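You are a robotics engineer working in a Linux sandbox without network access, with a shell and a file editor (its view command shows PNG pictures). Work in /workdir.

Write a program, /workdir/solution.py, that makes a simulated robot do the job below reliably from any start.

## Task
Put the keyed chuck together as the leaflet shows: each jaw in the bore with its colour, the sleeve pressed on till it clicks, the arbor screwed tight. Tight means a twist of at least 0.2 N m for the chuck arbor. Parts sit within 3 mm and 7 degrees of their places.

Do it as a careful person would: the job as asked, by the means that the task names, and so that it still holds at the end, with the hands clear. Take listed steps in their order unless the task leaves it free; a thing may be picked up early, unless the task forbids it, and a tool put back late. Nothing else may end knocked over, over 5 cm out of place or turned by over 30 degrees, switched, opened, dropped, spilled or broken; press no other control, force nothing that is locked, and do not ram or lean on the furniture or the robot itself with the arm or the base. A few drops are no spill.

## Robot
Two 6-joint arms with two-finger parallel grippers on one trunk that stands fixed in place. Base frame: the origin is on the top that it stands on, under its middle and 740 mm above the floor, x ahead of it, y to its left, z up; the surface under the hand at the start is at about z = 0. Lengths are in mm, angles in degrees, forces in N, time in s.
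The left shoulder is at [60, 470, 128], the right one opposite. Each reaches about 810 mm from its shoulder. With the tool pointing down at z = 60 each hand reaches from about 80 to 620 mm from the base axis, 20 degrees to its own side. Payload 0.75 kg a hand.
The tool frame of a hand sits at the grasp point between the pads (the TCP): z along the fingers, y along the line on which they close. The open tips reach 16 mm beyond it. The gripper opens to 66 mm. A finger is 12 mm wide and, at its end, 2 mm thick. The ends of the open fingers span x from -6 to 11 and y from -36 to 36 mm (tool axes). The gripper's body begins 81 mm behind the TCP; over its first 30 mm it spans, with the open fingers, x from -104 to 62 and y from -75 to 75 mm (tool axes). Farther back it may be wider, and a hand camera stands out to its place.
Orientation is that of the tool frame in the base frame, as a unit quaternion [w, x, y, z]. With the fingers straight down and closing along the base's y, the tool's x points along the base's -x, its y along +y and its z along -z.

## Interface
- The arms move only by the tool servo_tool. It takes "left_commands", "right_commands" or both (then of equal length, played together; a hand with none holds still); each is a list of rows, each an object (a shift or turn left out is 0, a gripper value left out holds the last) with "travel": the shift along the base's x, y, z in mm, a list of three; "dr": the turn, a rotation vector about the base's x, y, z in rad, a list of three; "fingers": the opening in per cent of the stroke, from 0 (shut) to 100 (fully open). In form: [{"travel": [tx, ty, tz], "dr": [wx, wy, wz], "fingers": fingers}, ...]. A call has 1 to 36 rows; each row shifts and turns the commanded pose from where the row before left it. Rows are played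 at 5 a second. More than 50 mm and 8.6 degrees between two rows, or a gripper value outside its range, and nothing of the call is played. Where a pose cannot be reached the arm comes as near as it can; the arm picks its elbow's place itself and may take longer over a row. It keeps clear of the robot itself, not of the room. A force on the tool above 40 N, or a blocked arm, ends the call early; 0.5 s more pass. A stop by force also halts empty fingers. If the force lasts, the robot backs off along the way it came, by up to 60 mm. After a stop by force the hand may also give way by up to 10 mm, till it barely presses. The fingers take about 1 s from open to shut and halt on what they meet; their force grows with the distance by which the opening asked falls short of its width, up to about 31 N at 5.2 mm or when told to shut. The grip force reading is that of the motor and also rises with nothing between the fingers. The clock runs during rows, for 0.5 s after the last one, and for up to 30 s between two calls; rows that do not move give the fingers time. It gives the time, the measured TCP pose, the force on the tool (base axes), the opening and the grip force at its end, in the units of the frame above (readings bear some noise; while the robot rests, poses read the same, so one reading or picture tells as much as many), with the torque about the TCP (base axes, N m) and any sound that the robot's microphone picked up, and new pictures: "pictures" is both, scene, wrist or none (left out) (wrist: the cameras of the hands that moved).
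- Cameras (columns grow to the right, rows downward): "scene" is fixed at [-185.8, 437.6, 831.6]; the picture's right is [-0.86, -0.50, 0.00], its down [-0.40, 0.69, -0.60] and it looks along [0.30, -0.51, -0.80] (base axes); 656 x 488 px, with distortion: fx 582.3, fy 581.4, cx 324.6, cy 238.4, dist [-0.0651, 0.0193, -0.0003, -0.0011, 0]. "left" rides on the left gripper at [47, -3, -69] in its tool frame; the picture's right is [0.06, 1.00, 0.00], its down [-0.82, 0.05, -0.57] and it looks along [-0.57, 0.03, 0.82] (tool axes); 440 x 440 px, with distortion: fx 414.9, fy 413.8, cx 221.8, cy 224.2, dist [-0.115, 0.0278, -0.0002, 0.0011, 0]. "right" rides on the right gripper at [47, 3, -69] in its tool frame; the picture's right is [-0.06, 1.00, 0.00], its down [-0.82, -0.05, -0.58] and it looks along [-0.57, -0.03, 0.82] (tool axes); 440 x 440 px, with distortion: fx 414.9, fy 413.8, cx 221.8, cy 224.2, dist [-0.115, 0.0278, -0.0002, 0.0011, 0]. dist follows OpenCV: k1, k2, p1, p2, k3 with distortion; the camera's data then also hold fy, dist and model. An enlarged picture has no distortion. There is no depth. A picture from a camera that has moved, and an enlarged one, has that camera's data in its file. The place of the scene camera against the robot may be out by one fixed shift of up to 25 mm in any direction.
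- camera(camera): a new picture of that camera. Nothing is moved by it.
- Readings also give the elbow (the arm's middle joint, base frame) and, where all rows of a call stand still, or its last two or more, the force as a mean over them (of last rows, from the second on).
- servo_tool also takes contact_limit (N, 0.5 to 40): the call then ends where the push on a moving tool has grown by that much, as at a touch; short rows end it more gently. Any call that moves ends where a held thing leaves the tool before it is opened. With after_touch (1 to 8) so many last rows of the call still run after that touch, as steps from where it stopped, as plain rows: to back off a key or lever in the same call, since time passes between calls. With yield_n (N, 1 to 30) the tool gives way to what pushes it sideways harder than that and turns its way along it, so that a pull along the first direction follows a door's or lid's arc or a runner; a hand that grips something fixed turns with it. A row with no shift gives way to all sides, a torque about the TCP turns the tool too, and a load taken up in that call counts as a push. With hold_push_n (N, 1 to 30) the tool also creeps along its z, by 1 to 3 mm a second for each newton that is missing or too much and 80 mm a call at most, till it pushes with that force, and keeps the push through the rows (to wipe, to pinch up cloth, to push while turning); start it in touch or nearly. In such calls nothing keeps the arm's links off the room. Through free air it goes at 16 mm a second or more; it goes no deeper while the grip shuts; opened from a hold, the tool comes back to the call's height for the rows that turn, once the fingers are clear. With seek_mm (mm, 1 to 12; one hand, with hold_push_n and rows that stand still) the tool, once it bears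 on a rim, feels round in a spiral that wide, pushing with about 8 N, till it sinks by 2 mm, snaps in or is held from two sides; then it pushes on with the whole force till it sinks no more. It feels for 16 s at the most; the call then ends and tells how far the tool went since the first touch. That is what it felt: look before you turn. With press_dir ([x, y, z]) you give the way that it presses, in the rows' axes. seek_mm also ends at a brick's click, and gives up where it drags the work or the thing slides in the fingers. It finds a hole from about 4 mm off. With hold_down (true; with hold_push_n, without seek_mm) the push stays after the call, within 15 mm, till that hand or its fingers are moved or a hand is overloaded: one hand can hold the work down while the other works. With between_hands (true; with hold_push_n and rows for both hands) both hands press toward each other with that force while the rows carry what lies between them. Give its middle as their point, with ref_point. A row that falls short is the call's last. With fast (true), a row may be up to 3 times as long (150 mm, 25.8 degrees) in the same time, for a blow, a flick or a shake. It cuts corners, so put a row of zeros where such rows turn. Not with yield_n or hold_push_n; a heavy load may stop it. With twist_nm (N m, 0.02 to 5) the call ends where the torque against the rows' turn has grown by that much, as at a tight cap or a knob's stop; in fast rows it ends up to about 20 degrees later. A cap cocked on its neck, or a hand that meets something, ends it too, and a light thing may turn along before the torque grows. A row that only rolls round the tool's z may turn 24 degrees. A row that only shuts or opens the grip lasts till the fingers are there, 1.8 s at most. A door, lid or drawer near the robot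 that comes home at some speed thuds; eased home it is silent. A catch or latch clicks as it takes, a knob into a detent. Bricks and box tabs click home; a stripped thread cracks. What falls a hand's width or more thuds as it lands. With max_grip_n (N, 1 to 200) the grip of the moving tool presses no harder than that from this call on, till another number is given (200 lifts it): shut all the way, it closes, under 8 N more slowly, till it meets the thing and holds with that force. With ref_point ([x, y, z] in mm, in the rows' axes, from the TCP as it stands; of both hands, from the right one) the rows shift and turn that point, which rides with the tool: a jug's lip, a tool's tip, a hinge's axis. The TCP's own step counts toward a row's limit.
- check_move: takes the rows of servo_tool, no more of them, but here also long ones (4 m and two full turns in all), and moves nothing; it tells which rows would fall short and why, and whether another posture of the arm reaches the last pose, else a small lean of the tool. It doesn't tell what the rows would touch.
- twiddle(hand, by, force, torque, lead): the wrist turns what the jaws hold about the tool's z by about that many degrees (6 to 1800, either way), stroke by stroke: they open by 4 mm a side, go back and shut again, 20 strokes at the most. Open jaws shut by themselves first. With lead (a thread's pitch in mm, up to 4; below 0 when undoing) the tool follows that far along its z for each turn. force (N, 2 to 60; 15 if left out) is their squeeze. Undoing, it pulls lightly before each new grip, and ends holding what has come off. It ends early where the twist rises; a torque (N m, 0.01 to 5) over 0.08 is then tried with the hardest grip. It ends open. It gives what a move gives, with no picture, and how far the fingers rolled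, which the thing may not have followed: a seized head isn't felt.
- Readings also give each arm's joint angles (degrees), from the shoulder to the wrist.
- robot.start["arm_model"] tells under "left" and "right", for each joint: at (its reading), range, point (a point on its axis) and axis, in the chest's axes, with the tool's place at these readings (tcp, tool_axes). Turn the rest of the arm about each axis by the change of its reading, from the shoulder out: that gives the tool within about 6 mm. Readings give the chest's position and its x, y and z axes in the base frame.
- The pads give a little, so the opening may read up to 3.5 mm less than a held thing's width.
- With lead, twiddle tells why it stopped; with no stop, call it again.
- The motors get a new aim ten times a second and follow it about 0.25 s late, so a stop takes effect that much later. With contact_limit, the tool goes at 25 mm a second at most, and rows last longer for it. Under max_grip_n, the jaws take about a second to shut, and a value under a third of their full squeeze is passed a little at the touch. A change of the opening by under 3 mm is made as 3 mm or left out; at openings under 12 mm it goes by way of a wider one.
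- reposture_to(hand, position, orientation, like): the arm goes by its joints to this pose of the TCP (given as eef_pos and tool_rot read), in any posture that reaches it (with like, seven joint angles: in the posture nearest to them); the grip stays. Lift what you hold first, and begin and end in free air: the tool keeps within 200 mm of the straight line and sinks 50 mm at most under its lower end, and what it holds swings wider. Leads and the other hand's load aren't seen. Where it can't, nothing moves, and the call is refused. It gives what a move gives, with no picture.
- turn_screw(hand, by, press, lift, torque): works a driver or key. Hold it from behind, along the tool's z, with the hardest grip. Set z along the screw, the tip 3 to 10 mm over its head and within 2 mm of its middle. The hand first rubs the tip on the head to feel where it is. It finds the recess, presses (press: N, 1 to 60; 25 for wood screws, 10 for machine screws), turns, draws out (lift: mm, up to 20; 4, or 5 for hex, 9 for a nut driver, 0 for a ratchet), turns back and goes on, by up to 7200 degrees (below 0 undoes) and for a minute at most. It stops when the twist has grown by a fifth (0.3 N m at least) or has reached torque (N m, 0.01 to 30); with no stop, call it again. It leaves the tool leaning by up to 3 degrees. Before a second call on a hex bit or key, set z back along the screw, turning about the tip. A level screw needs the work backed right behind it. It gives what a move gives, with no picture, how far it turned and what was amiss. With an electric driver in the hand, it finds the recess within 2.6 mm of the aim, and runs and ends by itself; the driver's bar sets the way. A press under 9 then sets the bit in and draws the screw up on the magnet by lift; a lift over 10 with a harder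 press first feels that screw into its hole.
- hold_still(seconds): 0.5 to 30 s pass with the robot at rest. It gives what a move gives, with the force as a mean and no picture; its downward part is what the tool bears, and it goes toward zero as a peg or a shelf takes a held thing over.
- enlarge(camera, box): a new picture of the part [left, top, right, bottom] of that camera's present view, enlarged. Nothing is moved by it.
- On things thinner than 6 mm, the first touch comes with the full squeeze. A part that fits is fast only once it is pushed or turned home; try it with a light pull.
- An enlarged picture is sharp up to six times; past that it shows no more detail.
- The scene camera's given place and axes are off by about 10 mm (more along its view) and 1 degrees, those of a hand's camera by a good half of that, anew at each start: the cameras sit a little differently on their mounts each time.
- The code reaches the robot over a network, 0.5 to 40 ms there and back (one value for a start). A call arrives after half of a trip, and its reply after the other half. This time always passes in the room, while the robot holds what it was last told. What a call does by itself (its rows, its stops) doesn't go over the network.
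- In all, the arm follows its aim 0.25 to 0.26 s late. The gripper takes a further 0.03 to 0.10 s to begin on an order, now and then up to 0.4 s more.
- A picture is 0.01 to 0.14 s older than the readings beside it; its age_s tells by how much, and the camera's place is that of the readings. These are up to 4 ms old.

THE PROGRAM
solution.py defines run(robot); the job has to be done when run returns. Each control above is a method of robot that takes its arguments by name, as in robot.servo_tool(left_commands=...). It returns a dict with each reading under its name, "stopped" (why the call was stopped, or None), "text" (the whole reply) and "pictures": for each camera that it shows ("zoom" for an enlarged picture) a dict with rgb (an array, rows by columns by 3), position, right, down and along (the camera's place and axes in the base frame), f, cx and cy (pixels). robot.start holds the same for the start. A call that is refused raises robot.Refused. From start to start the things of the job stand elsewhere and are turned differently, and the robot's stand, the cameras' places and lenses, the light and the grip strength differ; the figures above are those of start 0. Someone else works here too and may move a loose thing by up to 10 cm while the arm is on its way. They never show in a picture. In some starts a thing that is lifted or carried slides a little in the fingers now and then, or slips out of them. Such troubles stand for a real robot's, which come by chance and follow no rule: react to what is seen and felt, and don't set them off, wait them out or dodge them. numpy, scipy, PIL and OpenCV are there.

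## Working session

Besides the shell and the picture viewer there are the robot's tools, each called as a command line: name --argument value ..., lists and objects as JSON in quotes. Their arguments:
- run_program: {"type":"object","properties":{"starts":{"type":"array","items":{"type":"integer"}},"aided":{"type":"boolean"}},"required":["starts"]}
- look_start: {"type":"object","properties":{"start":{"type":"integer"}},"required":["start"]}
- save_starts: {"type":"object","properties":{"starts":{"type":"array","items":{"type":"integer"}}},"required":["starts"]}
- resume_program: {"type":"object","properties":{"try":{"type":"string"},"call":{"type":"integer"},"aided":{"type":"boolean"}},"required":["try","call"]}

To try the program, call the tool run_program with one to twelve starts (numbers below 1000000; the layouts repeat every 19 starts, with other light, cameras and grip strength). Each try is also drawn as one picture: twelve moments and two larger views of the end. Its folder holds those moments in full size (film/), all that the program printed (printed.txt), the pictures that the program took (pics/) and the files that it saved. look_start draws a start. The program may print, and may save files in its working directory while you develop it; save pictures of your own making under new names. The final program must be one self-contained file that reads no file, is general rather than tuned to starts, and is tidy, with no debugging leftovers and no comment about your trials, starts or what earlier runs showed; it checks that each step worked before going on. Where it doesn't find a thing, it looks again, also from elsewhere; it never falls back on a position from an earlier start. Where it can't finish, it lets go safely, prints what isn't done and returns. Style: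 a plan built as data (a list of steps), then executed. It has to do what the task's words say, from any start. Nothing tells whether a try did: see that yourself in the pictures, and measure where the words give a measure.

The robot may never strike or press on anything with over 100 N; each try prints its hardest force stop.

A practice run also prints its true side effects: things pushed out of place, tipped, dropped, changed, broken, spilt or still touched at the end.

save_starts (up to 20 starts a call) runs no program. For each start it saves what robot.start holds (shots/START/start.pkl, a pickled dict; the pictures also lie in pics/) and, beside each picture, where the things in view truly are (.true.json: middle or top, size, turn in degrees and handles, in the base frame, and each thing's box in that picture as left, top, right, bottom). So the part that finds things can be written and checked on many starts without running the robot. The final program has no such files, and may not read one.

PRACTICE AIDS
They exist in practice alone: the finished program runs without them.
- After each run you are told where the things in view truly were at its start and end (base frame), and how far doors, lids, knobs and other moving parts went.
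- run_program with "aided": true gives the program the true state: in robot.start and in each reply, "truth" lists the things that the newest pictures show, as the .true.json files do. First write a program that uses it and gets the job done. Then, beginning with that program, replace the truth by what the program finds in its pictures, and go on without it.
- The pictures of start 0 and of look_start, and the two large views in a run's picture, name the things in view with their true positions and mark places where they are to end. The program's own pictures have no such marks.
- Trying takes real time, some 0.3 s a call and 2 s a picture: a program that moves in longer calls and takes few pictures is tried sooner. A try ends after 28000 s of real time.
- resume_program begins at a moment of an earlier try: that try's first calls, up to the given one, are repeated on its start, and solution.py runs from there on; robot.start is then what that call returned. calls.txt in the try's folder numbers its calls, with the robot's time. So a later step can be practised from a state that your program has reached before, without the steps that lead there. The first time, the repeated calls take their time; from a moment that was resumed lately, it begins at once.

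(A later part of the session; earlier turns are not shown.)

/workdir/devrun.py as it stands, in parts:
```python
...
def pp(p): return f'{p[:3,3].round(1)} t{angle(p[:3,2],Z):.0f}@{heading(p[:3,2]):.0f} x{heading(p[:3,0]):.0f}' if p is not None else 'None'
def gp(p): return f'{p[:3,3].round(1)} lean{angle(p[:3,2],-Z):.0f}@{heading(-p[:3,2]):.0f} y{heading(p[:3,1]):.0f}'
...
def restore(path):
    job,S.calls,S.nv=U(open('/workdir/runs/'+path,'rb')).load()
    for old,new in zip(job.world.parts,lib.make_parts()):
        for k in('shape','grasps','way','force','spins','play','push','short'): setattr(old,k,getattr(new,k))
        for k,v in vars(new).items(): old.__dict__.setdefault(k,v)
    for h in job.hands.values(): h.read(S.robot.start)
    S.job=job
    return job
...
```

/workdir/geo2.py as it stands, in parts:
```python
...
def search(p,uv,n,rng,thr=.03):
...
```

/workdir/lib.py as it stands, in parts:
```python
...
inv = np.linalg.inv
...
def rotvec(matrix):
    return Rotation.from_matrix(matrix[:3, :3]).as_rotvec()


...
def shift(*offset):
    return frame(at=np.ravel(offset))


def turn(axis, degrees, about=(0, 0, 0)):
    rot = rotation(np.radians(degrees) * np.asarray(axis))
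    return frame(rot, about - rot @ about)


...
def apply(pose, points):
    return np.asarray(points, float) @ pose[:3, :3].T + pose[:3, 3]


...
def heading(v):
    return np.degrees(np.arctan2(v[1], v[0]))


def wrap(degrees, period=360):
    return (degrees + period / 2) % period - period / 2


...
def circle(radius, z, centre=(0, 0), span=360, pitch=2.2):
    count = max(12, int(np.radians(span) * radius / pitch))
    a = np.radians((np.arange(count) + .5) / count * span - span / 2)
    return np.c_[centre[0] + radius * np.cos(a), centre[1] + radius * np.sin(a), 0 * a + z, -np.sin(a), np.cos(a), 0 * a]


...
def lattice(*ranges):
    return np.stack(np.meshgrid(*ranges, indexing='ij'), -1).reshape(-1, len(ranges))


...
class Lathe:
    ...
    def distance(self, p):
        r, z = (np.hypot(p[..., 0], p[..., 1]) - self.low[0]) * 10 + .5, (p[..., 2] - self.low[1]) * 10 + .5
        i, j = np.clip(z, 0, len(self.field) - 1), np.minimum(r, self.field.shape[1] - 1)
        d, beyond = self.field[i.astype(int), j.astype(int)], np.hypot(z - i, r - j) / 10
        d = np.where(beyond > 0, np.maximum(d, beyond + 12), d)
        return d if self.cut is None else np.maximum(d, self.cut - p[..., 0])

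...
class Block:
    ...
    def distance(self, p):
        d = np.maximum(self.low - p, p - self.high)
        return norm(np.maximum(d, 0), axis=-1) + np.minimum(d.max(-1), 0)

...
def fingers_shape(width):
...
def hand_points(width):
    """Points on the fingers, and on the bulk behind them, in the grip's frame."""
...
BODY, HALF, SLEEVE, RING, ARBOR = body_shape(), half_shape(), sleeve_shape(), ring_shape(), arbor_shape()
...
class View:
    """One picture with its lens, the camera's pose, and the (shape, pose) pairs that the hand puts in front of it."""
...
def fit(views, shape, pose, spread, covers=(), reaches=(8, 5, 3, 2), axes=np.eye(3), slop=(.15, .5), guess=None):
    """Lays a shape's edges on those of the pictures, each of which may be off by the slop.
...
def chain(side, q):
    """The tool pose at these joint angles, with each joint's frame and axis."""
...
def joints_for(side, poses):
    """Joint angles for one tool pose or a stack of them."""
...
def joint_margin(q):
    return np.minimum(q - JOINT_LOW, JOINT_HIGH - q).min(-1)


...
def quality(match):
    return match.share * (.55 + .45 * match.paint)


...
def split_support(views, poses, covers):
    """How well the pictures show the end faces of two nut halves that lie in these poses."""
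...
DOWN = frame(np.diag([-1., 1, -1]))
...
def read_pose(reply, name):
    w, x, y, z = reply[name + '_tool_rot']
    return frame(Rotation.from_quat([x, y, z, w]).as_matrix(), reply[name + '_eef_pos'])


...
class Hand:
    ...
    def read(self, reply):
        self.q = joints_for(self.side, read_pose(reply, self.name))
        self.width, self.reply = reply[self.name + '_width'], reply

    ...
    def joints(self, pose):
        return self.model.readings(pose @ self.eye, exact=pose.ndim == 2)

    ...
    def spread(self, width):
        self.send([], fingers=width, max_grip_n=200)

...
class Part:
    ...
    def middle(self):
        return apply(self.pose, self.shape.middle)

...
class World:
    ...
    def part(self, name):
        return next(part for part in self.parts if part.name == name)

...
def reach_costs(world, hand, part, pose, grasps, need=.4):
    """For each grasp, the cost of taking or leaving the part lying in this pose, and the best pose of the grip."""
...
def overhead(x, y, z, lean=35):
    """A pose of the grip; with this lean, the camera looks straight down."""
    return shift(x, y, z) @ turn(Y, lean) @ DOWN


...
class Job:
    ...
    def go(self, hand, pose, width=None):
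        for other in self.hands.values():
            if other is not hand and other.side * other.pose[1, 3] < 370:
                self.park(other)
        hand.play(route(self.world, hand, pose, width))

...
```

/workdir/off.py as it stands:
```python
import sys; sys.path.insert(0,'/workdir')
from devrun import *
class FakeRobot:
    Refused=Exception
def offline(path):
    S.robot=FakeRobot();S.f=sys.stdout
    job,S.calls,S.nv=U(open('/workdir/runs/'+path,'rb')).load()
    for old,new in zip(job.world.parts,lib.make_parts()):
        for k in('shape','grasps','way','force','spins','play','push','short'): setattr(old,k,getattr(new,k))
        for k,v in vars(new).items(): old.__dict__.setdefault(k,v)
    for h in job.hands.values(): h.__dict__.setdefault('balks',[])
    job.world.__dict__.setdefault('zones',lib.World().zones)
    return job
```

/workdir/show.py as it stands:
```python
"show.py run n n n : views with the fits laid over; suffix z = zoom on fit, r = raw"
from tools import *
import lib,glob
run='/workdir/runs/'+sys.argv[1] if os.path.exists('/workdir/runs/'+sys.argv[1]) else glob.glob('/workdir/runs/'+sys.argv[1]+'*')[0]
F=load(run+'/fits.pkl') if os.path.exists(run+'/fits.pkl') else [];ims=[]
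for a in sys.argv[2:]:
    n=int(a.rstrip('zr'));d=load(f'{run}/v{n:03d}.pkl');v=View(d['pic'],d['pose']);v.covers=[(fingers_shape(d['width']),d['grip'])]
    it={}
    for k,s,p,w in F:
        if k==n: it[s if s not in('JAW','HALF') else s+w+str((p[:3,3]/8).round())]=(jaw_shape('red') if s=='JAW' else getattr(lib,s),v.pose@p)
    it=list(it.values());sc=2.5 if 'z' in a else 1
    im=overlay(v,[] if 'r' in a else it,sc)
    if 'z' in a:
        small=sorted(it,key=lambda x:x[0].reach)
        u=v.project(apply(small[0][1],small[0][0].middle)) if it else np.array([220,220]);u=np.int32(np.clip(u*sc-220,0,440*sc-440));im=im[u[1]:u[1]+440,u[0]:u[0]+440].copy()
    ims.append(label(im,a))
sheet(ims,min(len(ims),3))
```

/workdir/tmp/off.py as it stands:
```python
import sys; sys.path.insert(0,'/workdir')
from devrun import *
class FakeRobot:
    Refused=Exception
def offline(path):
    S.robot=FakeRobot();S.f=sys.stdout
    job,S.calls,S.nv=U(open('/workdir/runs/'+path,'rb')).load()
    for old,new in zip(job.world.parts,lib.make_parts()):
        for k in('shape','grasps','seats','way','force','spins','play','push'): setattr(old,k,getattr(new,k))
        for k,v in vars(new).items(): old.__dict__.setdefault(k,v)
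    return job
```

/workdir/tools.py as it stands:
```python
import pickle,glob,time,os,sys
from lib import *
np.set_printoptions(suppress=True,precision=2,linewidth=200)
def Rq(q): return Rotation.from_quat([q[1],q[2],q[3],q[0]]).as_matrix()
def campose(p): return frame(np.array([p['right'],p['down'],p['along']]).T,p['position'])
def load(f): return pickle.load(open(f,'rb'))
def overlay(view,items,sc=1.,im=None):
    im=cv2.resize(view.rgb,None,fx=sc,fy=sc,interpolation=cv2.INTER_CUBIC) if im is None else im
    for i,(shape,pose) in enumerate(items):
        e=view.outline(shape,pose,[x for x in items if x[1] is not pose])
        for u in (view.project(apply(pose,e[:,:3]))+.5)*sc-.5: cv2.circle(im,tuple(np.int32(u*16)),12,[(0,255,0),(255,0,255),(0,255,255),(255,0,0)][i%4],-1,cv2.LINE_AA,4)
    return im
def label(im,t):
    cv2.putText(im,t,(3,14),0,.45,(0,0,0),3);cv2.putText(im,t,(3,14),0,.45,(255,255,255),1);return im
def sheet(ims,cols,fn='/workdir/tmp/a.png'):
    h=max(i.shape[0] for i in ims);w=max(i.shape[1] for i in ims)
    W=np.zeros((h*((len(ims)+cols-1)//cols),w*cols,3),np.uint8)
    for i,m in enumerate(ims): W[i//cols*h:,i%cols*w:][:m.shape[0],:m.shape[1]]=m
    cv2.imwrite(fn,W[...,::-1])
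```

```bash
cd /workdir && cat > an49.py <<'E'
from off import *
from lib import *
job=offline('057_start64/ck_422.pkl');w=job.world;p=w.part('arbor');h=job.hands['right'];h.balks=[]
print(pp(p.pose),p.middle())
for zones in (w.zones,[]):
    w.zones=zones
    for need in (.4,-1.2,-2.5):
        c,g=reach_costs(w,h,p,p.pose,p.grasps,need)
        print(len(zones),need,(c<1e5).sum())
        for k in np.argsort(c)[:5]:
            if c[k]<1e5: print('   ',round(c[k],1),p.grasps[k].width,gp(g[k]),h.joints(g[k]).round())
E
python an49.py
```

```text
[  89.5 -359.1   18.7] t101@167 x-178 [  57.89 -351.99   12.51]
2 0.4 0
2 -1.2 0
2 -2.5 0
0 0.4 11
    3.1 12 [  54.9 -344.7   23.1] lean34@38 y71 [ 65.  -5. 149.  18.  67.  77.]
    3.1 12 [  54.9 -344.7   23.1] lean34@38 y-109 [  68.   -5.  149.   19.   67. -102.]
    3.5 12 [  57.5 -345.9   22.5] lean41@22 y71 [ 54.  -1. 150.  24.  68.  64.]
    3.5 12 [  57.5 -345.9   22.5] lean41@22 y-109 [  56.   -2.  150.   25.   69. -114.]
    3.6 12 [  57.1 -345.8   22.4] lean34@38 y71 [ 65.  -5. 149.  17.  67.  77.]
0 -1.2 48
    3.1 12 [  54.9 -344.7   23.1] lean34@38 y71 [ 65.  -5. 149.  18.  67.  77.]
    3.1 12 [  54.9 -344.7   23.1] lean34@38 y-109 [  68.   -5.  149.   19.   67. -102.]
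    3.5 12 [  57.5 -345.9   22.5] lean41@22 y71 [ 54.  -1. 150.  24.  68.  64.]
    3.5 12 [  57.5 -345.9   22.5] lean41@22 y-109 [  56.   -2.  150.   25.   69. -114.]
    3.6 12 [  57.1 -345.8   22.4] lean34@38 y71 [ 65.  -5. 149.  17.  67.  77.]
0 -2.5 92
    3.1 12 [  54.9 -344.7   23.1] lean34@38 y71 [ 65.  -5. 149.  18.  67.  77.]
    3.1 12 [  54.9 -344.7   23.1] lean34@38 y-109 [  68.   -5.  149.   19.   67. -102.]
    3.5 12 [  57.5 -345.9   22.5] lean41@22 y71 [ 54.  -1. 150.  24.  68.  64.]
    3.5 12 [  57.5 -345.9   22.5] lean41@22 y-109 [  56.   -2.  150.   25.   69. -114.]
    3.6 12 [  57.1 -345.8   22.4] lean34@38 y71 [ 65.  -5. 149.  17.  67.  77.]
```

```bash
cd /workdir && cat > solution.py <<'E'
import sys; sys.path.insert(0,'/workdir')
from devrun import *
from lib import *
@guard
def run(robot):
    job=restore('057_start64/ck_422.pkl');w=job.world;h=job.hands['right'];w.zones=[];h.balks=[]
    job.go(h,overhead(200,-330,230,10));h.spread(30)
    rng=np.random.default_rng(0);out=[];now=lib.read_pose(h.reply,'right')
    base=w.fixed['right base']
    while len(out)<900:
        r,a,z=rng.uniform(100,175),rng.uniform(0,110),rng.uniform(15,70)
        P=shift(60+r*np.cos(np.radians(a)),-470+r*np.sin(np.radians(a)),z)@turn(Z,rng.uniform(0,360))@turn(Y,rng.uniform(0,50))
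        P=P@turn(Z,rng.uniform(0,360))@DOWN
        B=P@shift(0,0,-60)
        q=joints_for(-1,P);qb=joints_for(-1,B)
        if not (joint_margin(q)>0 and joint_margin(qb)>0): continue
        d=[base[0].distance(apply(inv(base[1])@P,pts)).min() for pts in hand_points(30)]
        if min(d)<-5 or (min(d)>45 and rng.random()<.7): continue
        rows=[];last=now
        mid=chain(-1,(h.q+qb)/2)[0]
        for T in (mid,B,P):
            rows.append({'travel':(T-last)[:3,3].tolist(),'dr':rotvec(T@inv(last)).tolist()});last=T
        try: t=robot.r.check_move(right_commands=rows)['text']
        except Exception as e: t='ERR '+str(e)
        out.append((P,q,d,t));pickle.dump(out,open('chk.pkl','wb'))
E
```

```text
(no output)
```

resume_program --try "057_start64" --call 422 --aided true

```text
start 64: the program ran to its end; ended at 941 s after 902 calls; force stops 0; side effects: none; picture: runs/058_start64/film.png
truly, at the start (base frame, mm): chuck body on its stand middle [130.0, 24.0, 50.0], turned 117.0 degrees; red chuck jaw middle [137.0, 316.0, 36.0], turned -62.0 degrees; yellow chuck jaw middle [163.0, 267.0, 36.0], turned -62.0 degrees; blue chuck jaw middle [188.0, 219.0, 36.0], turned -62.0 degrees; split nut half middle [131.0, 149.0, 13.0], turned -5.0 degrees; split nut half middle [83.0, 190.0, 14.0], turned 117.0 degrees; back ring middle [95.0, -231.0, 20.0], turned -81.0 degrees; knurled sleeve middle [160.0, -126.0, 28.0], turned 6.0 degrees; chuck arbor middle [10.0, -201.0, 12.0], turned 176.0 degrees; chuck leaflet middle [403.0, 36.0, 133.0], turned -97.0 degrees; sleeve board middle [127.0, -177.0, 13.0], turned -81.0 degrees; jaw board middle [123.0, 246.0, 16.0], turned -62.0 degrees
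truly, at the end (base frame, mm): chuck body on its stand middle [130.0, 24.0, 50.0], turned 117.0 degrees; back ring middle [130.0, 24.0, 99.0], turned -132.0 degrees; knurled sleeve middle [130.0, 24.0, 76.0], turned 24.0 degrees; chuck arbor middle [60.0, -351.0, 12.0], turned -84.0 degrees; sleeve board middle [127.0, -177.0, 13.0], turned -81.0 degrees; jaw board middle [123.0, 246.0, 16.0], turned -62.0 degrees; chuck leaflet middle [403.0, 36.0, 133.0], turned -97.0 degrees
```

```bash
cd /workdir && cat runs/058_start64/out.txt | tail -3; python - <<'E'
from tools import *
import collections,re
o=load('runs/058_start64/chk.pkl')
c=collections.Counter(re.sub(r'[-\d.]+','#',t)[:200] for *_,t in o)
for k,v in c.most_common(8): print(v,k)
print([t for *_,t in o if 'fall short' in t][:3])
E
```

```text
[424 913s] end real 286.41 cpu 9.72
556 every row is in reach
202 right hand would fall short: row # (row #: the arm would meet the robot's body; short by # mm and # degrees; no clear posture reaches the last pose from here)
134 right hand would fall short: row # (row #: the arm would meet the robot's body; short by # mm and # degrees; no clear posture reaches the last pose from here; it does with the tool turned by [#, #, #]
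7 right hand would fall short: row #, # (row #: the arm would meet the robot's body; short by # mm and # degrees; no clear posture reaches the last pose from here)
1 right hand would fall short: row #, # (row #: the arm would meet the robot's body; short by # mm and # degrees; no clear posture reaches the last pose from here; it does with the tool turned by [#, #,
["right hand would fall short: row 3 (row 3: the arm would meet the robot's body; short by 44.0 mm and 0.0 degrees; no clear posture reaches the last pose from here; it does with the tool turned by [-11.0, 4.0, 10.0] degrees about the base axes)", "right hand would fall short: row 3 (row 3: the arm would meet the robot's body; short by 18.0 mm and 0.0 degrees; no clear posture reaches the last pose from here)", "right hand would fall short: row 3 (row 3: the arm would meet the robot's body; short by 63.0 mm and 0.0 degrees; no clear posture reaches the last pose from here)"]
```

```bash
cd /workdir && cat > an50.py <<'E'
from tools import *
import matplotlib
E
cat > an50.py <<'E'
from tools import *
o=load('runs/058_start64/chk.pkl')
P=np.array([x[0] for x in o]);ok=np.array(['every row' in x[3] for x in o]);d=np.array([x[2] for x in o])
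rel=P[:,:3,3]-(60,-470,0);r=np.hypot(rel[:,0],rel[:,1]);a=np.degrees(np.arctan2(rel[:,1],rel[:,0]))
for lo in range(-5,70,5):
    m=(d.min(1)>=lo)&(d.min(1)<lo+5);print(lo,m.sum(),ok[m].sum(),end=' | ')
print()
im=np.full((600,1300,3),255,np.uint8)
for i in range(len(o)):
    c=(0,160,0) if ok[i] else (255,0,0)
    cv2.circle(im,(int(20+rel[i,0]*2.6+150),int(560-rel[i,1]*2.6)),3,c,-1)
    cv2.circle(im,(int(700+d[i,0]*6),int(560-min(d[i,1],130)*4)),3,c,-1)
cv2.imwrite('tmp/a.png',im[...,::-1])
E
python an50.py
```

```text
-5 95 21 | 0 96 22 | 5 105 29 | 10 91 44 | 15 108 72 | 20 104 84 | 25 89 79 | 30 89 82 | 35 54 54 | 40 51 51 | 45 17 17 | 50 1 1 | 55 0 0 | 60 0 0 | 65 0 0 | 
```

View /workdir/tmp/a.png

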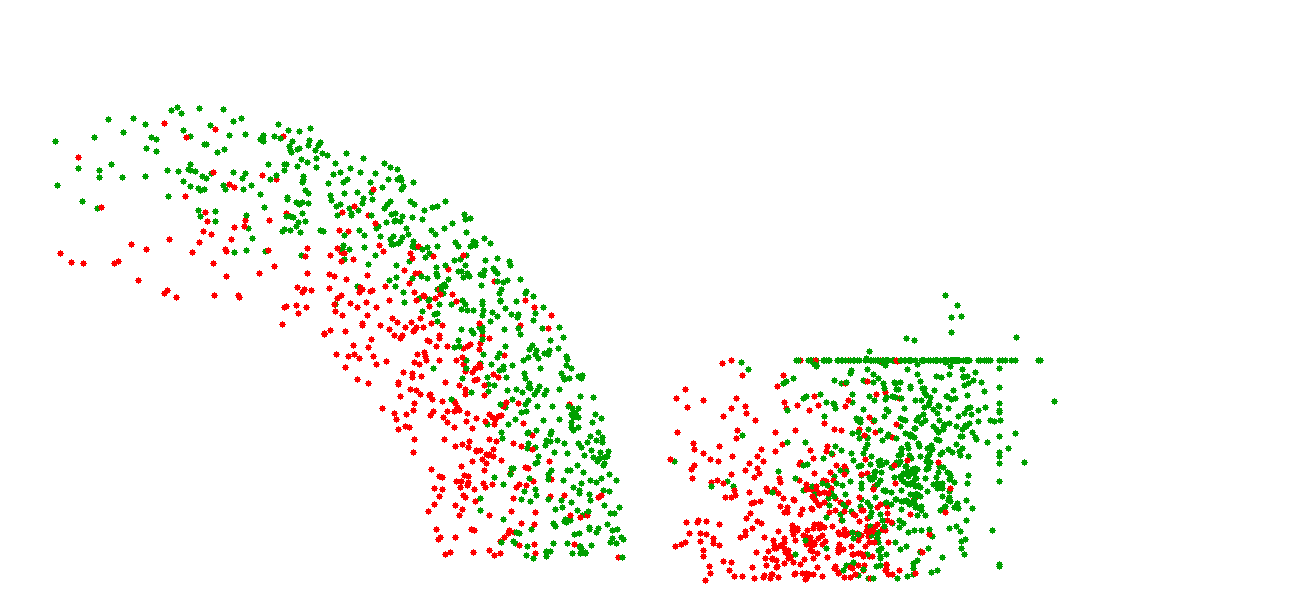

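```bash
cd /workdir && cat > an51.py <<'E'
from tools import *
from scipy.optimize import differential_evolution
o=load('runs/058_start64/chk.pkl')
P=np.array([x[0] for x in o]);ok=np.array(['every row' in x[3] for x in o])
F,B=hand_points(30);F=F[::2]
def W(p): return (p@np.swapaxes(P[:,:3,:3],1,2)+P[:,None,:3,3]-(60,-470,0)).astype(np.float32)
f,b=W(F),W(B)
def cyl(p,x,y,R,H): return np.maximum(np.hypot(p[...,0]-x,p[...,1]-y)-R,p[...,2]-H).min(1)
def box(p,x,y,a,H): 
    c,s=np.cos(a),np.sin(a);u,v=p[...,0]*c+p[...,1]*s,-p[...,0]*s+p[...,1]*c
    return np.maximum(np.maximum(u-x,v-y),p[...,2]-H).min(1)
def score(d): return np.mean(1/(1+np.exp(np.clip(np.where(ok,d,-d),-30,30)/1.5)))
def rep(n,fn,bounds):
    r=differential_evolution(lambda v:score(fn(v)),bounds,maxiter=25,popsize=8,seed=1,polish=False);d=fn(r.x)
    print(n,r.x.round(1),'false ok',((d>0)&~ok).sum(),'false no',((d<0)&ok).sum(),flush=True)
d=np.minimum(cyl(f,0,0,113,85),cyl(b,0,0,116,88));print('now',((d>0)&~ok).sum(),((d<0)&ok).sum())
rep('cyl',lambda v:np.minimum(cyl(f,*v[:4]),cyl(b,*v[:2],*v[4:])),[(-30,30),(-30,30),(80,140),(10,150),(40,140),(10,250)])
rep('box',lambda v:np.minimum(box(f,*v[:4]),box(b,*v[4:6],v[2],v[6])),[(60,140),(60,140),(-.8,.8),(10,150),(40,140),(40,140),(10,250)])
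E
time python an51.py
```

```text
now 92 55
cyl [  5.8  -0.7 115.8  83.7 120.5  66.3] false ok 54 false no 43
box [ 85.7 106.1  -0.4  84.  117.4 104.4  68.7] false ok 84 false no 45
real	0m11.957s
user	0m12.010s
sys	0m0.086s
```

```bash
cd /workdir && cat >> an51.py <<'E'
def W2(p): return (p@np.swapaxes(P[:,:3,:3],1,2)+P[:,None,:3,3]-(60,-470,0))
def dcyl(p,R,H):
    a,b=np.hypot(p[...,0],p[...,1])-R,p[...,2]-H
    return np.hypot(np.maximum(a,0),np.maximum(b,0))+np.minimum(np.maximum(a,b),0)
def dcap(p,R,H): return np.hypot(np.hypot(p[...,0],p[...,1]),np.maximum(p[...,2]-H,0))-R
def bx(x0,x1,y,z0,z1): return lattice(np.linspace(x0,x1,3),np.linspace(-y,y,5),np.linspace(z0,z1,5))
for nm,D in(('cyl',dcyl),('cap',dcap)):
    rep('boxhand '+nm,lambda v:D(W2(bx(-v[0],v[1],v[2],-v[3],v[4])),v[5],v[6]).min(1),[(0,60),(0,60),(0,80),(0,150),(-20,30),(60,140),(0,150)])
    rep('caphand '+nm,lambda v:D(W2(np.linspace((v[0],0,-v[1]),(v[2],0,v[3]),8)),v[4],v[5]).min(1)-v[6],[(-30,30),(0,150),(-20,20),(-40,20),(40,140),(0,150),(0,60)])
    rep('2 fingers '+nm,lambda v:D(W2(np.vstack([np.linspace((v[0],s*v[7],-v[1]),(v[2],s*v[8],v[3]),6) for s in(1,-1)])),v[4],v[5]).min(1)-v[6],[(-30,30),(0,150),(-20,20),(-40,20),(40,140),(0,150),(0,60),(0,80),(0,60)])
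E
sed -i "s/^rep('cyl'/#&/; s/^rep('box'/#&/; s/maxiter=25,popsize=8/maxiter=80,popsize=12/" an51.py; time python an51.py
```

```text
now 92 55
boxhand cyl [  3.1   5.8  27.  108.5 -18.1 124.2 109. ] false ok 50 false no 30
caphand cyl [-12.6 107.2  -2.4 -37.6  94.6  68.8  57.4] false ok 55 false no 56
2 fingers cyl [-0.6 90.7  1.4 -4.9 87.7 80.7 41.7 46.  13.9] false ok 28 false no 42
boxhand cap [  3.4   6.4  25.7 109.2 -19.9 127.2  49.7] false ok 53 false no 30
caphand cap [-18.7 142.4  -2.7 -37.3 127.   45.4  26.7] false ok 51 false no 56
2 fingers cap [ 26.  102.4  -0.4 -14.1  93.8  52.9  35.7  40.8  21. ] false ok 41 false no 30
real	0m36.438s
user	0m36.248s
sys	0m0.084s
```

```bash
cd /workdir && grep -h -B5 "did not close properly" runs/05[67]_*/out.txt | grep "squeezed\|settle\|TROUBLE\|fit pick" | cut -c1-170; echo; grep -h -A6 "MOVE.* w 12 " runs/0[45]*/out.txt | grep "squeezed" | cut -c1-100
```

```text
[599 1322s]    fit pick ARBOR v[188] sh0.64 p0.98 n197 d[-0.  -0.1  0.3] r[-0.   0.1  0.1]
[601 1325s]    settle [0.9 2.  3.1] -> [ 0.5 -0.9 -1.5] 0.8deg in 1
[602 1327s]    settle [-0.4  0.3 -0.6] -> [-0.4  0.3 -0.6] 0.2deg in 0
[603 1328s]    squeezed 22.60 28.30 [  18.2 -196.    23.2] lean41@-41 y90 q [ 74.  -4. 154.  77.  38.  -4.]
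[605 1333s] TROUBLE the fingers did not close properly on the arbor
[400 882s]    fit pick ARBOR v[129] sh0.70 p0.87 n212 d[ 0.7 -0.2 -0. ] r[ 0.3 -0.8  0.4]
[401 884s]    settle [-0.4  0.2  1. ] -> [-0.4  0.2  1. ] 0.2deg in 0
[402 886s]    settle [-0.1  0.1 -1.1] -> [-0.1  0.1 -1.1] 0.3deg in 0
[403 887s]    squeezed 19.20 30.00 [ 114.2 -282.7   34.9] lean5@18 y111 q [ 69. -14. 146.   4.  52.  42.]
[405 890s] TROUBLE the fingers did not close properly on the arbor
[293 683s]    fit pick HALF v[91] sh0.78 p0.64 n174 d[ 0.5  0.5 -0.8] r[1.  0.1 0.2]
[294 685s]    settle [ 0.2  0.4 -0.4] -> [ 0.2  0.4 -0.4] 0.4deg in 0
[295 687s]    settle [-0.2  0.2 -0.3] -> [-0.2  0.2 -0.3] 0.3deg in 0
[296 692s]    squeezed 2.60 14.80 [198.8 363.8  17.5] lean31@-98 y-9 q [ 58.   0. 143. -17.  63. -26.]
[298 696s] TROUBLE the fingers did not close properly on the second nut half
[335 770s]    fit pick HALF v[108] sh0.84 p0.88 n150 d[-0.2  1.7 -0.7] r[ 0.6  0.1 -0.2]
[336 772s]    settle [ 0.9 -0.4 -0.3] -> [ 0.9 -0.4 -0.3] 0.3deg in 0
[337 774s]    settle [ 0.3  0.1 -0.6] -> [ 0.3  0.1 -0.6] 0.3deg in 0
[338 779s]    squeezed 0.00 0.00 [221.9 369.8  17.9] lean31@-98 y172 q [ 52.   0. 142. -20.  63. 150.]
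[340 782s] TROUBLE the fingers did not close properly on the second nut half
[349 805s]    fit pick HALF v[111] sh0.57 p0.59 n174 d[ 0.  -0.3 -0.7] r[-0.1  1.6 -0.7]
[350 807s]    settle [-0.2 -0.4 -0.5] -> [-0.2 -0.4 -0.5] 0.2deg in 0
[351 809s]    settle [ 0.3 -0.4 -0.1] -> [ 0.3 -0.4 -0.1] 0.3deg in 0
[352 814s]    squeezed 3.30 13.40 [237.9 406.7  17.6] lean39@-4 y86 q [ 12.  13. 129.  10.  77.   5.]
[354 818s] TROUBLE the fingers did not close properly on the second nut half
[455 1010s]    fit pick ARBOR v[142] sh0.70 p0.71 n210 d[-0.6  0.2  0.4] r[-0.  -1.1 -0.2]
[457 1013s]    settle [-0.9  0.8  1.9] -> [ 1.  0. -1.] 0.2deg in 1
[459 1017s]    settle [1.2 0.2 0.6] -> [0.5 0.4 0.4] 0.1deg in 1
[460 1018s]    squeezed 21.40 33.10 [ 201.6 -160.1   31.8] lean14@-139 y89 q [ 70.   3. 128. -13.  37.  82.]
[462 1021s] TROUBLE the fingers did not close properly on the arbor

[598 1192s]    squeezed 10.80 33.00 [ 131.6 -314.9   22.7] lean7@-11 y-105 q [  59.  -18.  153.    9
[455 976s]    squeezed 10.80 32.90 [ 114.1 -281.7   32.2] lean5@23 y111 q [ 70. -13. 146.   4.  51. 
[358 748s]    squeezed 10.70 32.80 [ 114.6 -282.1   35.4] lean6@19 y111 q [ 69. -14. 146.   5.  52. 
[603 1328s]    squeezed 22.60 28.30 [  18.2 -196.    23.2] lean41@-41 y90 q [ 74.  -4. 154.  77.  38
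[403 887s]    squeezed 19.20 30.00 [ 114.2 -282.7   34.9] lean5@18 y111 q [ 69. -14. 146.   4.  52. 
[418 927s]    squeezed 10.80 29.70 [ 116.1 -281.9   31.9] lean18@20 y-69 q [  63.   -7.  142.   13. 
[460 1018s]    squeezed 21.40 33.10 [ 201.6 -160.1   31.8] lean14@-139 y89 q [ 70.   3. 128. -13.  3
```

```bash
cd /workdir && grep -n "fingers" runs/057_start72/out.txt | head -2; sed -n '789,822p' runs/057_start72/out.txt | grep -v "fit <\|found" | cut -c1-170 | head -32; python show.py 057_start72 91 108 111 117 118
```

```text
4:[12 23s] fingers 0.89 [-0.25 -0.22  0.16 -8.31  5.26  0.98]
21:[31 62s] fingers 0.91 [-0.1  -0.18  0.44  0.87 -3.97 -5.72]
[385 884s]    MOVE 9.7 left [216.8 404.1  17. ] lean45@43 y133 w 49 rest None from [213.  400.6   0. ] t0@152 x-137
[385 884s] pick left second nut half   cpu298
[388 894s]    fit pick HALF v[119] sh0.79 p0.49 n174 d[-0.5 -0.2 -0.8] r[-1.1  1.3  0. ]
[389 896s]    settle [ 0.6  0.1 -0.1] -> [ 0.6  0.1 -0.1] 0.2deg in 0
[390 898s]    settle [ 0.3  0.  -0.1] -> [ 0.3  0.  -0.1] 0.3deg in 0
[391 900s]    squeezed 47.50 9.60 [216.2 404.3  15.6] lean47@43 y133 q [ -9.  10. 140.  30.  72.  17.]
[392 902s]   !! stopped in row 6 (left hand): the held thing left the tool; the commanded pose is now the measured one
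[392 902s] TROUBLE the left arm was stopped: stopped in row 6 (left hand): the held thing left the tool; the commanded pose is now the measured one
[392 902s] recover cpu299
[394 904s] STEP second nut half real1178
[394 904s] CHECKPOINT 394
[394 904s] install  cpu299
[394 904s] fetch second nut half cpu299
[394 904s] locate second nut half cpu299
[394 904s] scan left    cpu299
[418 932s]    fit check_board JAW_BOARD v[120, 121, 122, 123, 124, 125, 126, 127, 128, 129, 130, 131] sh0.79 p0.50 n728 d[-0.7  1.   0.3] r[-0.  -0.   0.4]
[423 968s]    fit check_board JAW_BOARD v[132, 133] sh0.73 p0.50 n261 d[-1.   2.3  1.3] r[-0.  -0.   0.5]
[427 978s]    fit check_board JAW_BOARD v[134, 135] sh0.66 p0.50 n356 d[-0.4  1.2 -0.6] r[-0.  -0.   0.4]
[431 991s]    fit check_board JAW_BOARD v[136, 137] sh0.88 p0.50 n47 d[ 0.2  1.3 -0. ] r[ 0.  -0.   0.7]
[431 991s]    MOVE 10.6 left [224.2 411.2  17.7] lean37@37 y-53 w 49 rest None from [221.3 409.   -0.2] t0@-130 x-143
[431 991s] pick left second nut half   cpu339
[434 1000s]    fit pick HALF v[138] sh0.84 p0.83 n148 d[-0.5 -1.1 -0.2] r[-0.3  0.7  0.2]
[435 1003s]    settle [0.6 0.2 0.5] -> [0.6 0.2 0.5] 0.2deg in 0
[436 1005s]    settle [ 0.6 -0.5 -0.2] -> [ 0.6 -0.5 -0.2] 0.3deg in 0
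[437 1006s]    squeezed 47.50 10.00 [223.2 410.6  17.7] lean38@37 y-52 q [  -5.    5.  140.   26.   70. -160.]
[439 1008s]    fit fit_hold HALF v[139] sh0.85 p0.69 n136 d[ 0.6  0.3 -0.2] r[ 0.2 -0.2  0.4]
```

```bash
cd /workdir && python show.py 057_start72 91 108 111 119 138 139
```

```text
(no output)
```

View /workdir/tmp/a.png

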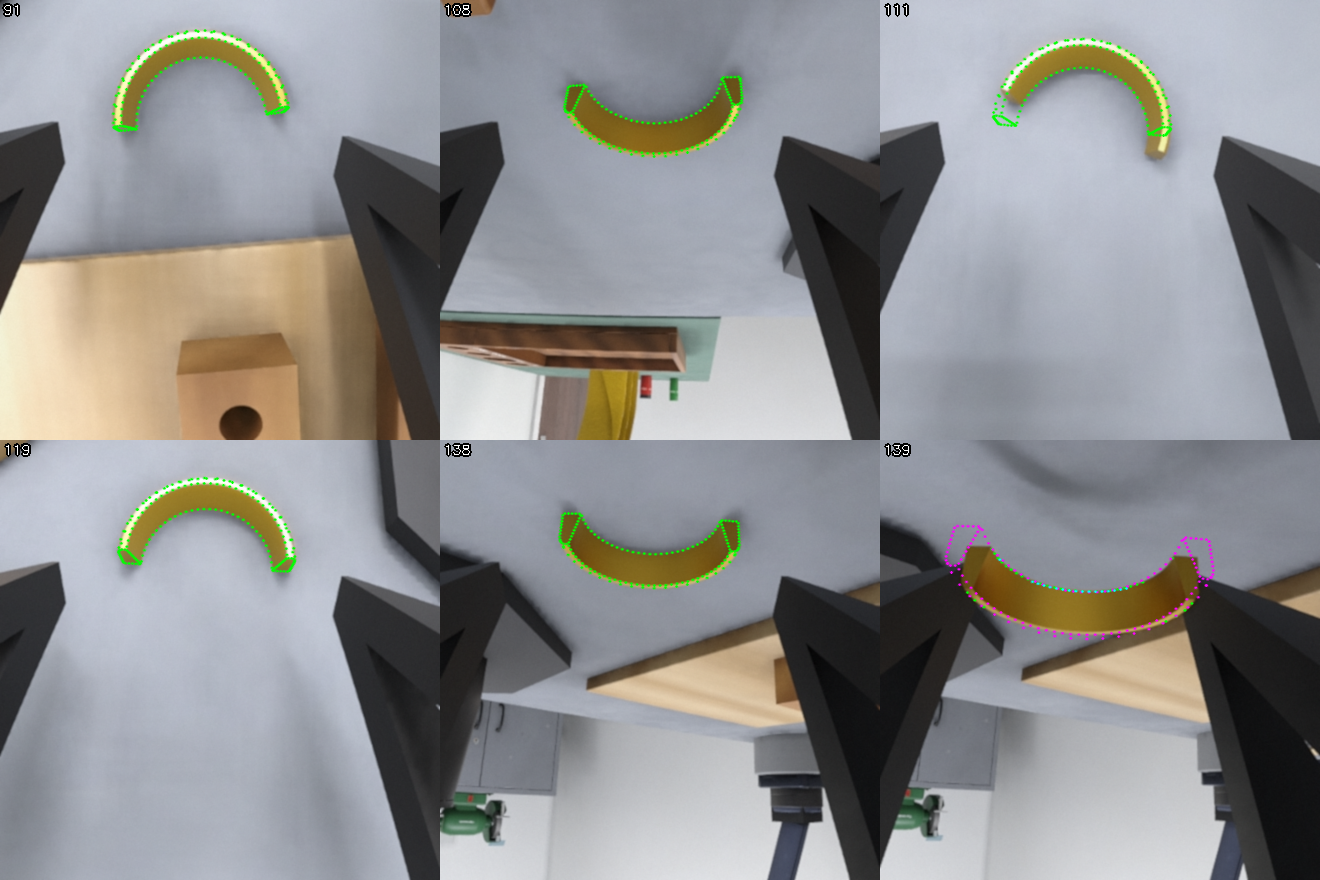

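```bash
cd /workdir && cat > an52.py <<'E'
import glob,re,sys,collections
from lib import *
R=collections.defaultdict(list)
for d in sorted(glob.glob('runs/05[0-9]_*')+glob.glob('runs/04[689]_*')):
    try: L=open(d+'/out.txt').read().split('\n')
    except: continue
    for i,l in enumerate(L):
        m=re.search(r'MOVE \S+ \w+ \[(.*?)\] lean(\d+)@(\S+) y(\S+) w 49 .* from \[(.*?)\] t(\d+)@\S+ x(\S+)',l)
        if m:
            sk=abs(wrap(float(m[4])-float(m[7])-90,180));res='ok'
            for k in L[i+1:]:
                if 'TROUBLE' in k: res='CLOSE' if 'close prop' in k else 'SLIP' if 'left the tool' in k or 'slipped' in k else 'other';break
                if 'let_go' in k: break
            R[(sk>4.5,res)].append(f'{d[5:8]}_{d[14:]}:l{m[2]}@{wrap(float(m[3])-float(m[7])):.0f}t{m[6]}')
for k,v in sorted(R.items()): print(k,len(v),*v[:14])
E
python an52.py
```

```text
(False, 'CLOSE') 1 057_72:l37@-180t0
(False, 'SLIP') 3 048_9:l23@0t0 057_70:l15@-180t0 057_72:l45@-180t0
(False, 'ok') 69 046_1:l30@0t0 046_1:l38@-180t0 046_2:l15@-180t0 046_3:l30@0t0 046_3:l37@-180t0 046_4:l0@40t0 046_4:l22@-180t0 046_5:l12@-65t21 046_5:l22@-180t0 046_6:l35@160t16 046_6:l30@0t0 048_10:l8@0t0 048_11:l15@0t0 048_11:l23@-180t0
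(False, 'other') 1 048_11:l22@-180t0
(True, 'CLOSE') 3 048_8:l15@-9t0 057_72:l30@171t0 057_72:l30@171t0
(True, 'SLIP') 1 049_14:l22@-25t43
(True, 'ok') 26 046_2:l23@-9t0 048_10:l55@-106t90 048_12:l11@-52t38 048_7:l53@-98t90 048_8:l24@139t90 048_8:l46@99t90 048_9:l53@-98t90 049_13:l15@171t0 049_14:l52@-88t90 049_14:l37@-171t0 049_14:l23@9t0 049_16:l30@171t0 050_46:l15@-9t0 050_50:l10@-52t38
(True, 'other') 2 048_8:l25@141t90 050_38:l22@-117t25
```

```bash
cd /workdir && sed -n '722,733p' runs/057_start72/out.txt | cut -c1-200; ls runs/057_start72/ck_3*; cat > an53.py <<'E'
from off import *
from lib import *
def views_of(run,ns):
    out=[]
    for n in ns:
        d=load(f'runs/{run}/v{n:03d}.pkl');v=View(d['pic'],d['pose']);v.covers=[(fingers_shape(d['width']),d['grip'])];v.truth=d['truth'];out.append(v)
    return out
if __name__=='__main__':
    vs=views_of('057_start72',(109,110))
    P=shift(234.2,406.6,-.2)@turn(Z,177)
    for a in range(-30,31,3):
        m=fit(vs,HALF,P@turn(Z,a),(12,5),[],(4,3,2,2))
        print(a,round(heading((inv(P)@m.pose)[:3,0])),f'{quality(m):.2f} {m.share:.2f} {m.paint:.2f}',round(split_support(vs,[m.pose],[]),1))
E
python an53.py
```

```text
[340 782s] recover cpu266
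[342 784s] STEP second nut half real1069
[342 784s] CHECKPOINT 342
[342 784s] install  cpu267
[342 784s] fetch second nut half cpu267
[342 784s] locate second nut half cpu267
[346 794s]    fit check_board JAW_BOARD v[109, 110] sh0.68 p0.50 n75 d[-0.7  1.7 -0.2] r[0.  0.  0.4]
[346 794s]    found HALF 0.05 [205. 388.   2.] t12;
[346 794s]    found HALF 0.44 [222. 407.   5.] t1; 0.18 [217. 401.  11.] t167;
[346 794s]    MOVE 9.5 left [237.9 406.4  17.7] lean37@-3 y87 w 49 rest None from [234.2 406.6  -0.2] t0@168 x177
[346 794s] pick left second nut half   cpu273
[349 805s]    fit pick HALF v[111] sh0.57 p0.59 n174 d[ 0.  -0.3 -0.7] r[-0.1  1.6 -0.7]
runs/057_start72/ck_300.pkl
runs/057_start72/ck_342.pkl
runs/057_start72/ck_356.pkl
runs/057_start72/ck_394.pkl
-30 -26 0.53 0.64 0.60 -9.3
-27 -24 0.54 0.65 0.62 -9.8
-24 -23 0.54 0.65 0.62 -11.0
-21 -18 0.62 0.75 0.62 24.8
-18 -18 0.63 0.76 0.62 24.8
-15 -17 0.60 0.73 0.62 19.1
-12 -16 0.59 0.71 0.62 18.5
-9 -12 0.52 0.64 0.58 -16.7
-6 -6 0.48 0.60 0.55 -21.1
-3 -6 0.48 0.60 0.55 -21.1
0 0 0.45 0.58 0.51 -21.4
3 0 0.45 0.58 0.50 -21.5
6 8 0.42 0.55 0.47 -19.6
9 8 0.42 0.55 0.47 -19.6
12 14 0.40 0.54 0.44 -16.5
15 14 0.41 0.54 0.44 -16.6
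18 16 0.40 0.54 0.43 -15.7
21 21 0.37 0.51 0.40 -14.4
24 22 0.37 0.51 0.39 -14.2
27 29 0.35 0.48 0.37 -12.8
30 31 0.33 0.47 0.36 -12.5
```

```bash
cd /workdir && sed -n '1221,1322p' runs/057_start63/out.txt | grep -v "fit <\|fit fit_hold" | cut -c1-170 | head -40; sed -n '780,795p' runs/057_start63/out.txt | grep -v "fit <\|fit fit_hold" | cut -c1-170
```

```text
[354 798s]    MOVE 11.3 right [  42.6 -310.7   24.4] lean45@37 y148 w 26 rest None from [  23.3 -332.8   11.9] t86@57 x-140
[354 798s] pick right arbor   cpu227
[357 806s]    fit pick ARBOR v[117] sh0.60 p0.94 n206 d[ 0.4 -0.6  0.3] r[-0.3  0.2  0.3]
[358 808s]    settle [ 0.6 -1.3  0.5] -> [ 0.6 -1.3  0.5] 0.4deg in 0
[361 813s]    settle [ 0.1  1.1 -0.6] -> [-0.2  0.8 -0.2] 0.2deg in 2
[362 814s]    squeezed 24.70 32.70 [  43.1 -311.9   24.9] lean45@37 y148 q [ 69.   9. 138.  22.  74. -11.]
[364 816s] lower right arbor cpu229
[364 816s] draw_back right cpu229
[366 823s]    fit see_body BODY v[119] sh0.71 p0.50 n50 d[-0.5  0.9 -0.9] r[-0.4 -0.2  0. ]
[366 823s]    find_body 119 None
[366 823s] seek_body  cpu232
[369 835s]    fit see_body BODY v[120] sh0.78 p0.91 n245 d[ 0.  -0.4 -1.8] r[-0.1 -0.2 -0.1]
[369 835s]    fit see_body BODY v[120] sh0.76 p0.92 n245 d[ 0.2 -0.3 -0.2] r[-0.  -0.1  0. ]
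[372 845s]    fit see_body BODY v[121] sh0.71 p0.50 n56 d[-0.2  0.5 -0.1] r[ 0.2  0.  -0. ]
[372 845s]    find_body 121 None
[372 845s] seek_body  cpu235
[375 857s]    fit see_body BODY v[122] sh0.81 p0.91 n245 d[-0.1 -0.6 -2. ] r[-0.1 -0.2 -0.1]
[375 857s]    fit see_body BODY v[122] sh0.78 p0.89 n244 d[ 0.1 -0.5 -0.1] r[-0.  -0.1 -0. ]
[378 868s]    fit see_body BODY v[123] sh0.71 p0.50 n56 d[-0.3  0.3  0.1] r[0.3 0.  0. ]
[378 868s]    find_body 123 None
[378 868s] seek_body  cpu238
[381 880s]    fit see_body BODY v[124] sh0.81 p0.92 n241 d[ 0.2 -0.3 -1.9] r[-0.1 -0.3 -0.1]
[381 880s]    fit see_body BODY v[124] sh0.77 p0.93 n243 d[ 0.3 -0.2 -0.2] r[-0.  -0.1  0. ]
[384 891s]    fit see_body BODY v[125] sh0.75 p0.50 n48 d[-0.6  1.1 -1.1] r[-0.4 -0.2 -0. ]
[384 891s]    find_body 125 None
[384 891s] seek_body  cpu241
[387 903s]    fit see_body BODY v[126] sh0.79 p0.85 n242 d[ 0.2 -0.3 -1.9] r[-0.1 -0.2 -0.1]
[387 903s]    fit see_body BODY v[126] sh0.75 p0.94 n246 d[ 0.3 -0.3 -0.2] r[-0.  -0.1  0. ]
[387 903s] TROUBLE the chuck body does not keep still
[387 903s] recover cpu242
[389 905s] draw_back right cpu242
[389 905s] set_down right cpu242
[241 567s]    fit inspect HALF v[84, 85] sh0.25 p-0.03 n248 d[ 0.4 -0.2  1. ] r[-0.4 -2.2  1.2]
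[241 567s]    fit inspect HALF v[84, 85] sh0.20 p0.00 n252 d[-0.6  0.3 -0.6] r[-0.2 -3.3 -1. ]
[241 567s]    fit inspect HALF v[84, 85] sh0.29 p0.06 n259 d[-1.1  0.8 -0.9] r[-1.3 -0.6 -0.8]
[241 567s]    ASTRAY first nut half 1.58 2.86 [-1.7 -0.5 61.7] t0@-137 x162 true [14.9 -3.  67. ] y-15 t0 [-14.    3.2  67. ] y161 t0
[241 567s]    ASTRAY second nut half 3.28 0.72 [ 3.3  0.  61.3] t1@159 x-15 true [14.9 -3.  67. ] y-15 t0 [-14.    3.2  67. ] y161 t0
[241 567s]    NUT -15.70 4.63 1.86
[241 567s] grip_nut    cpu174
[241 567s]    orbit left [140.1  -2.5  78.2] lean35@-13 y77 .. [140.1  -2.5  78.2] lean35@-13 y77
[241 567s] come_to left   cpu175
[244 580s]    fit see_body BODY v[86] sh0.77 p0.97 n301 d[0.7 0.4 0.2] r[ 0.2 -0.4 -0.1]
[244 580s]    fit see_body BODY v[86] sh0.72 p0.97 n308 d[ 0.4  0.2 -0.1] r[ 0.  -0.1  0. ]
[247 586s]    settle [-0.7  1.2  3.1] -> [-0.1 -0.6  0.5] 0.5deg in 2
[248 588s]   !! stopped in row 1 (left hand): the held thing left the tool; the commanded pose is now the measured one
[250 591s] read_nut cpu175
[250 591s] inspect first nut half second nut half cpu175
[250 591s] hand_at_chuck cpu175
```

```bash
cd /workdir && python show.py 057_start63 118 119 120
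```

```text
(no output)
```

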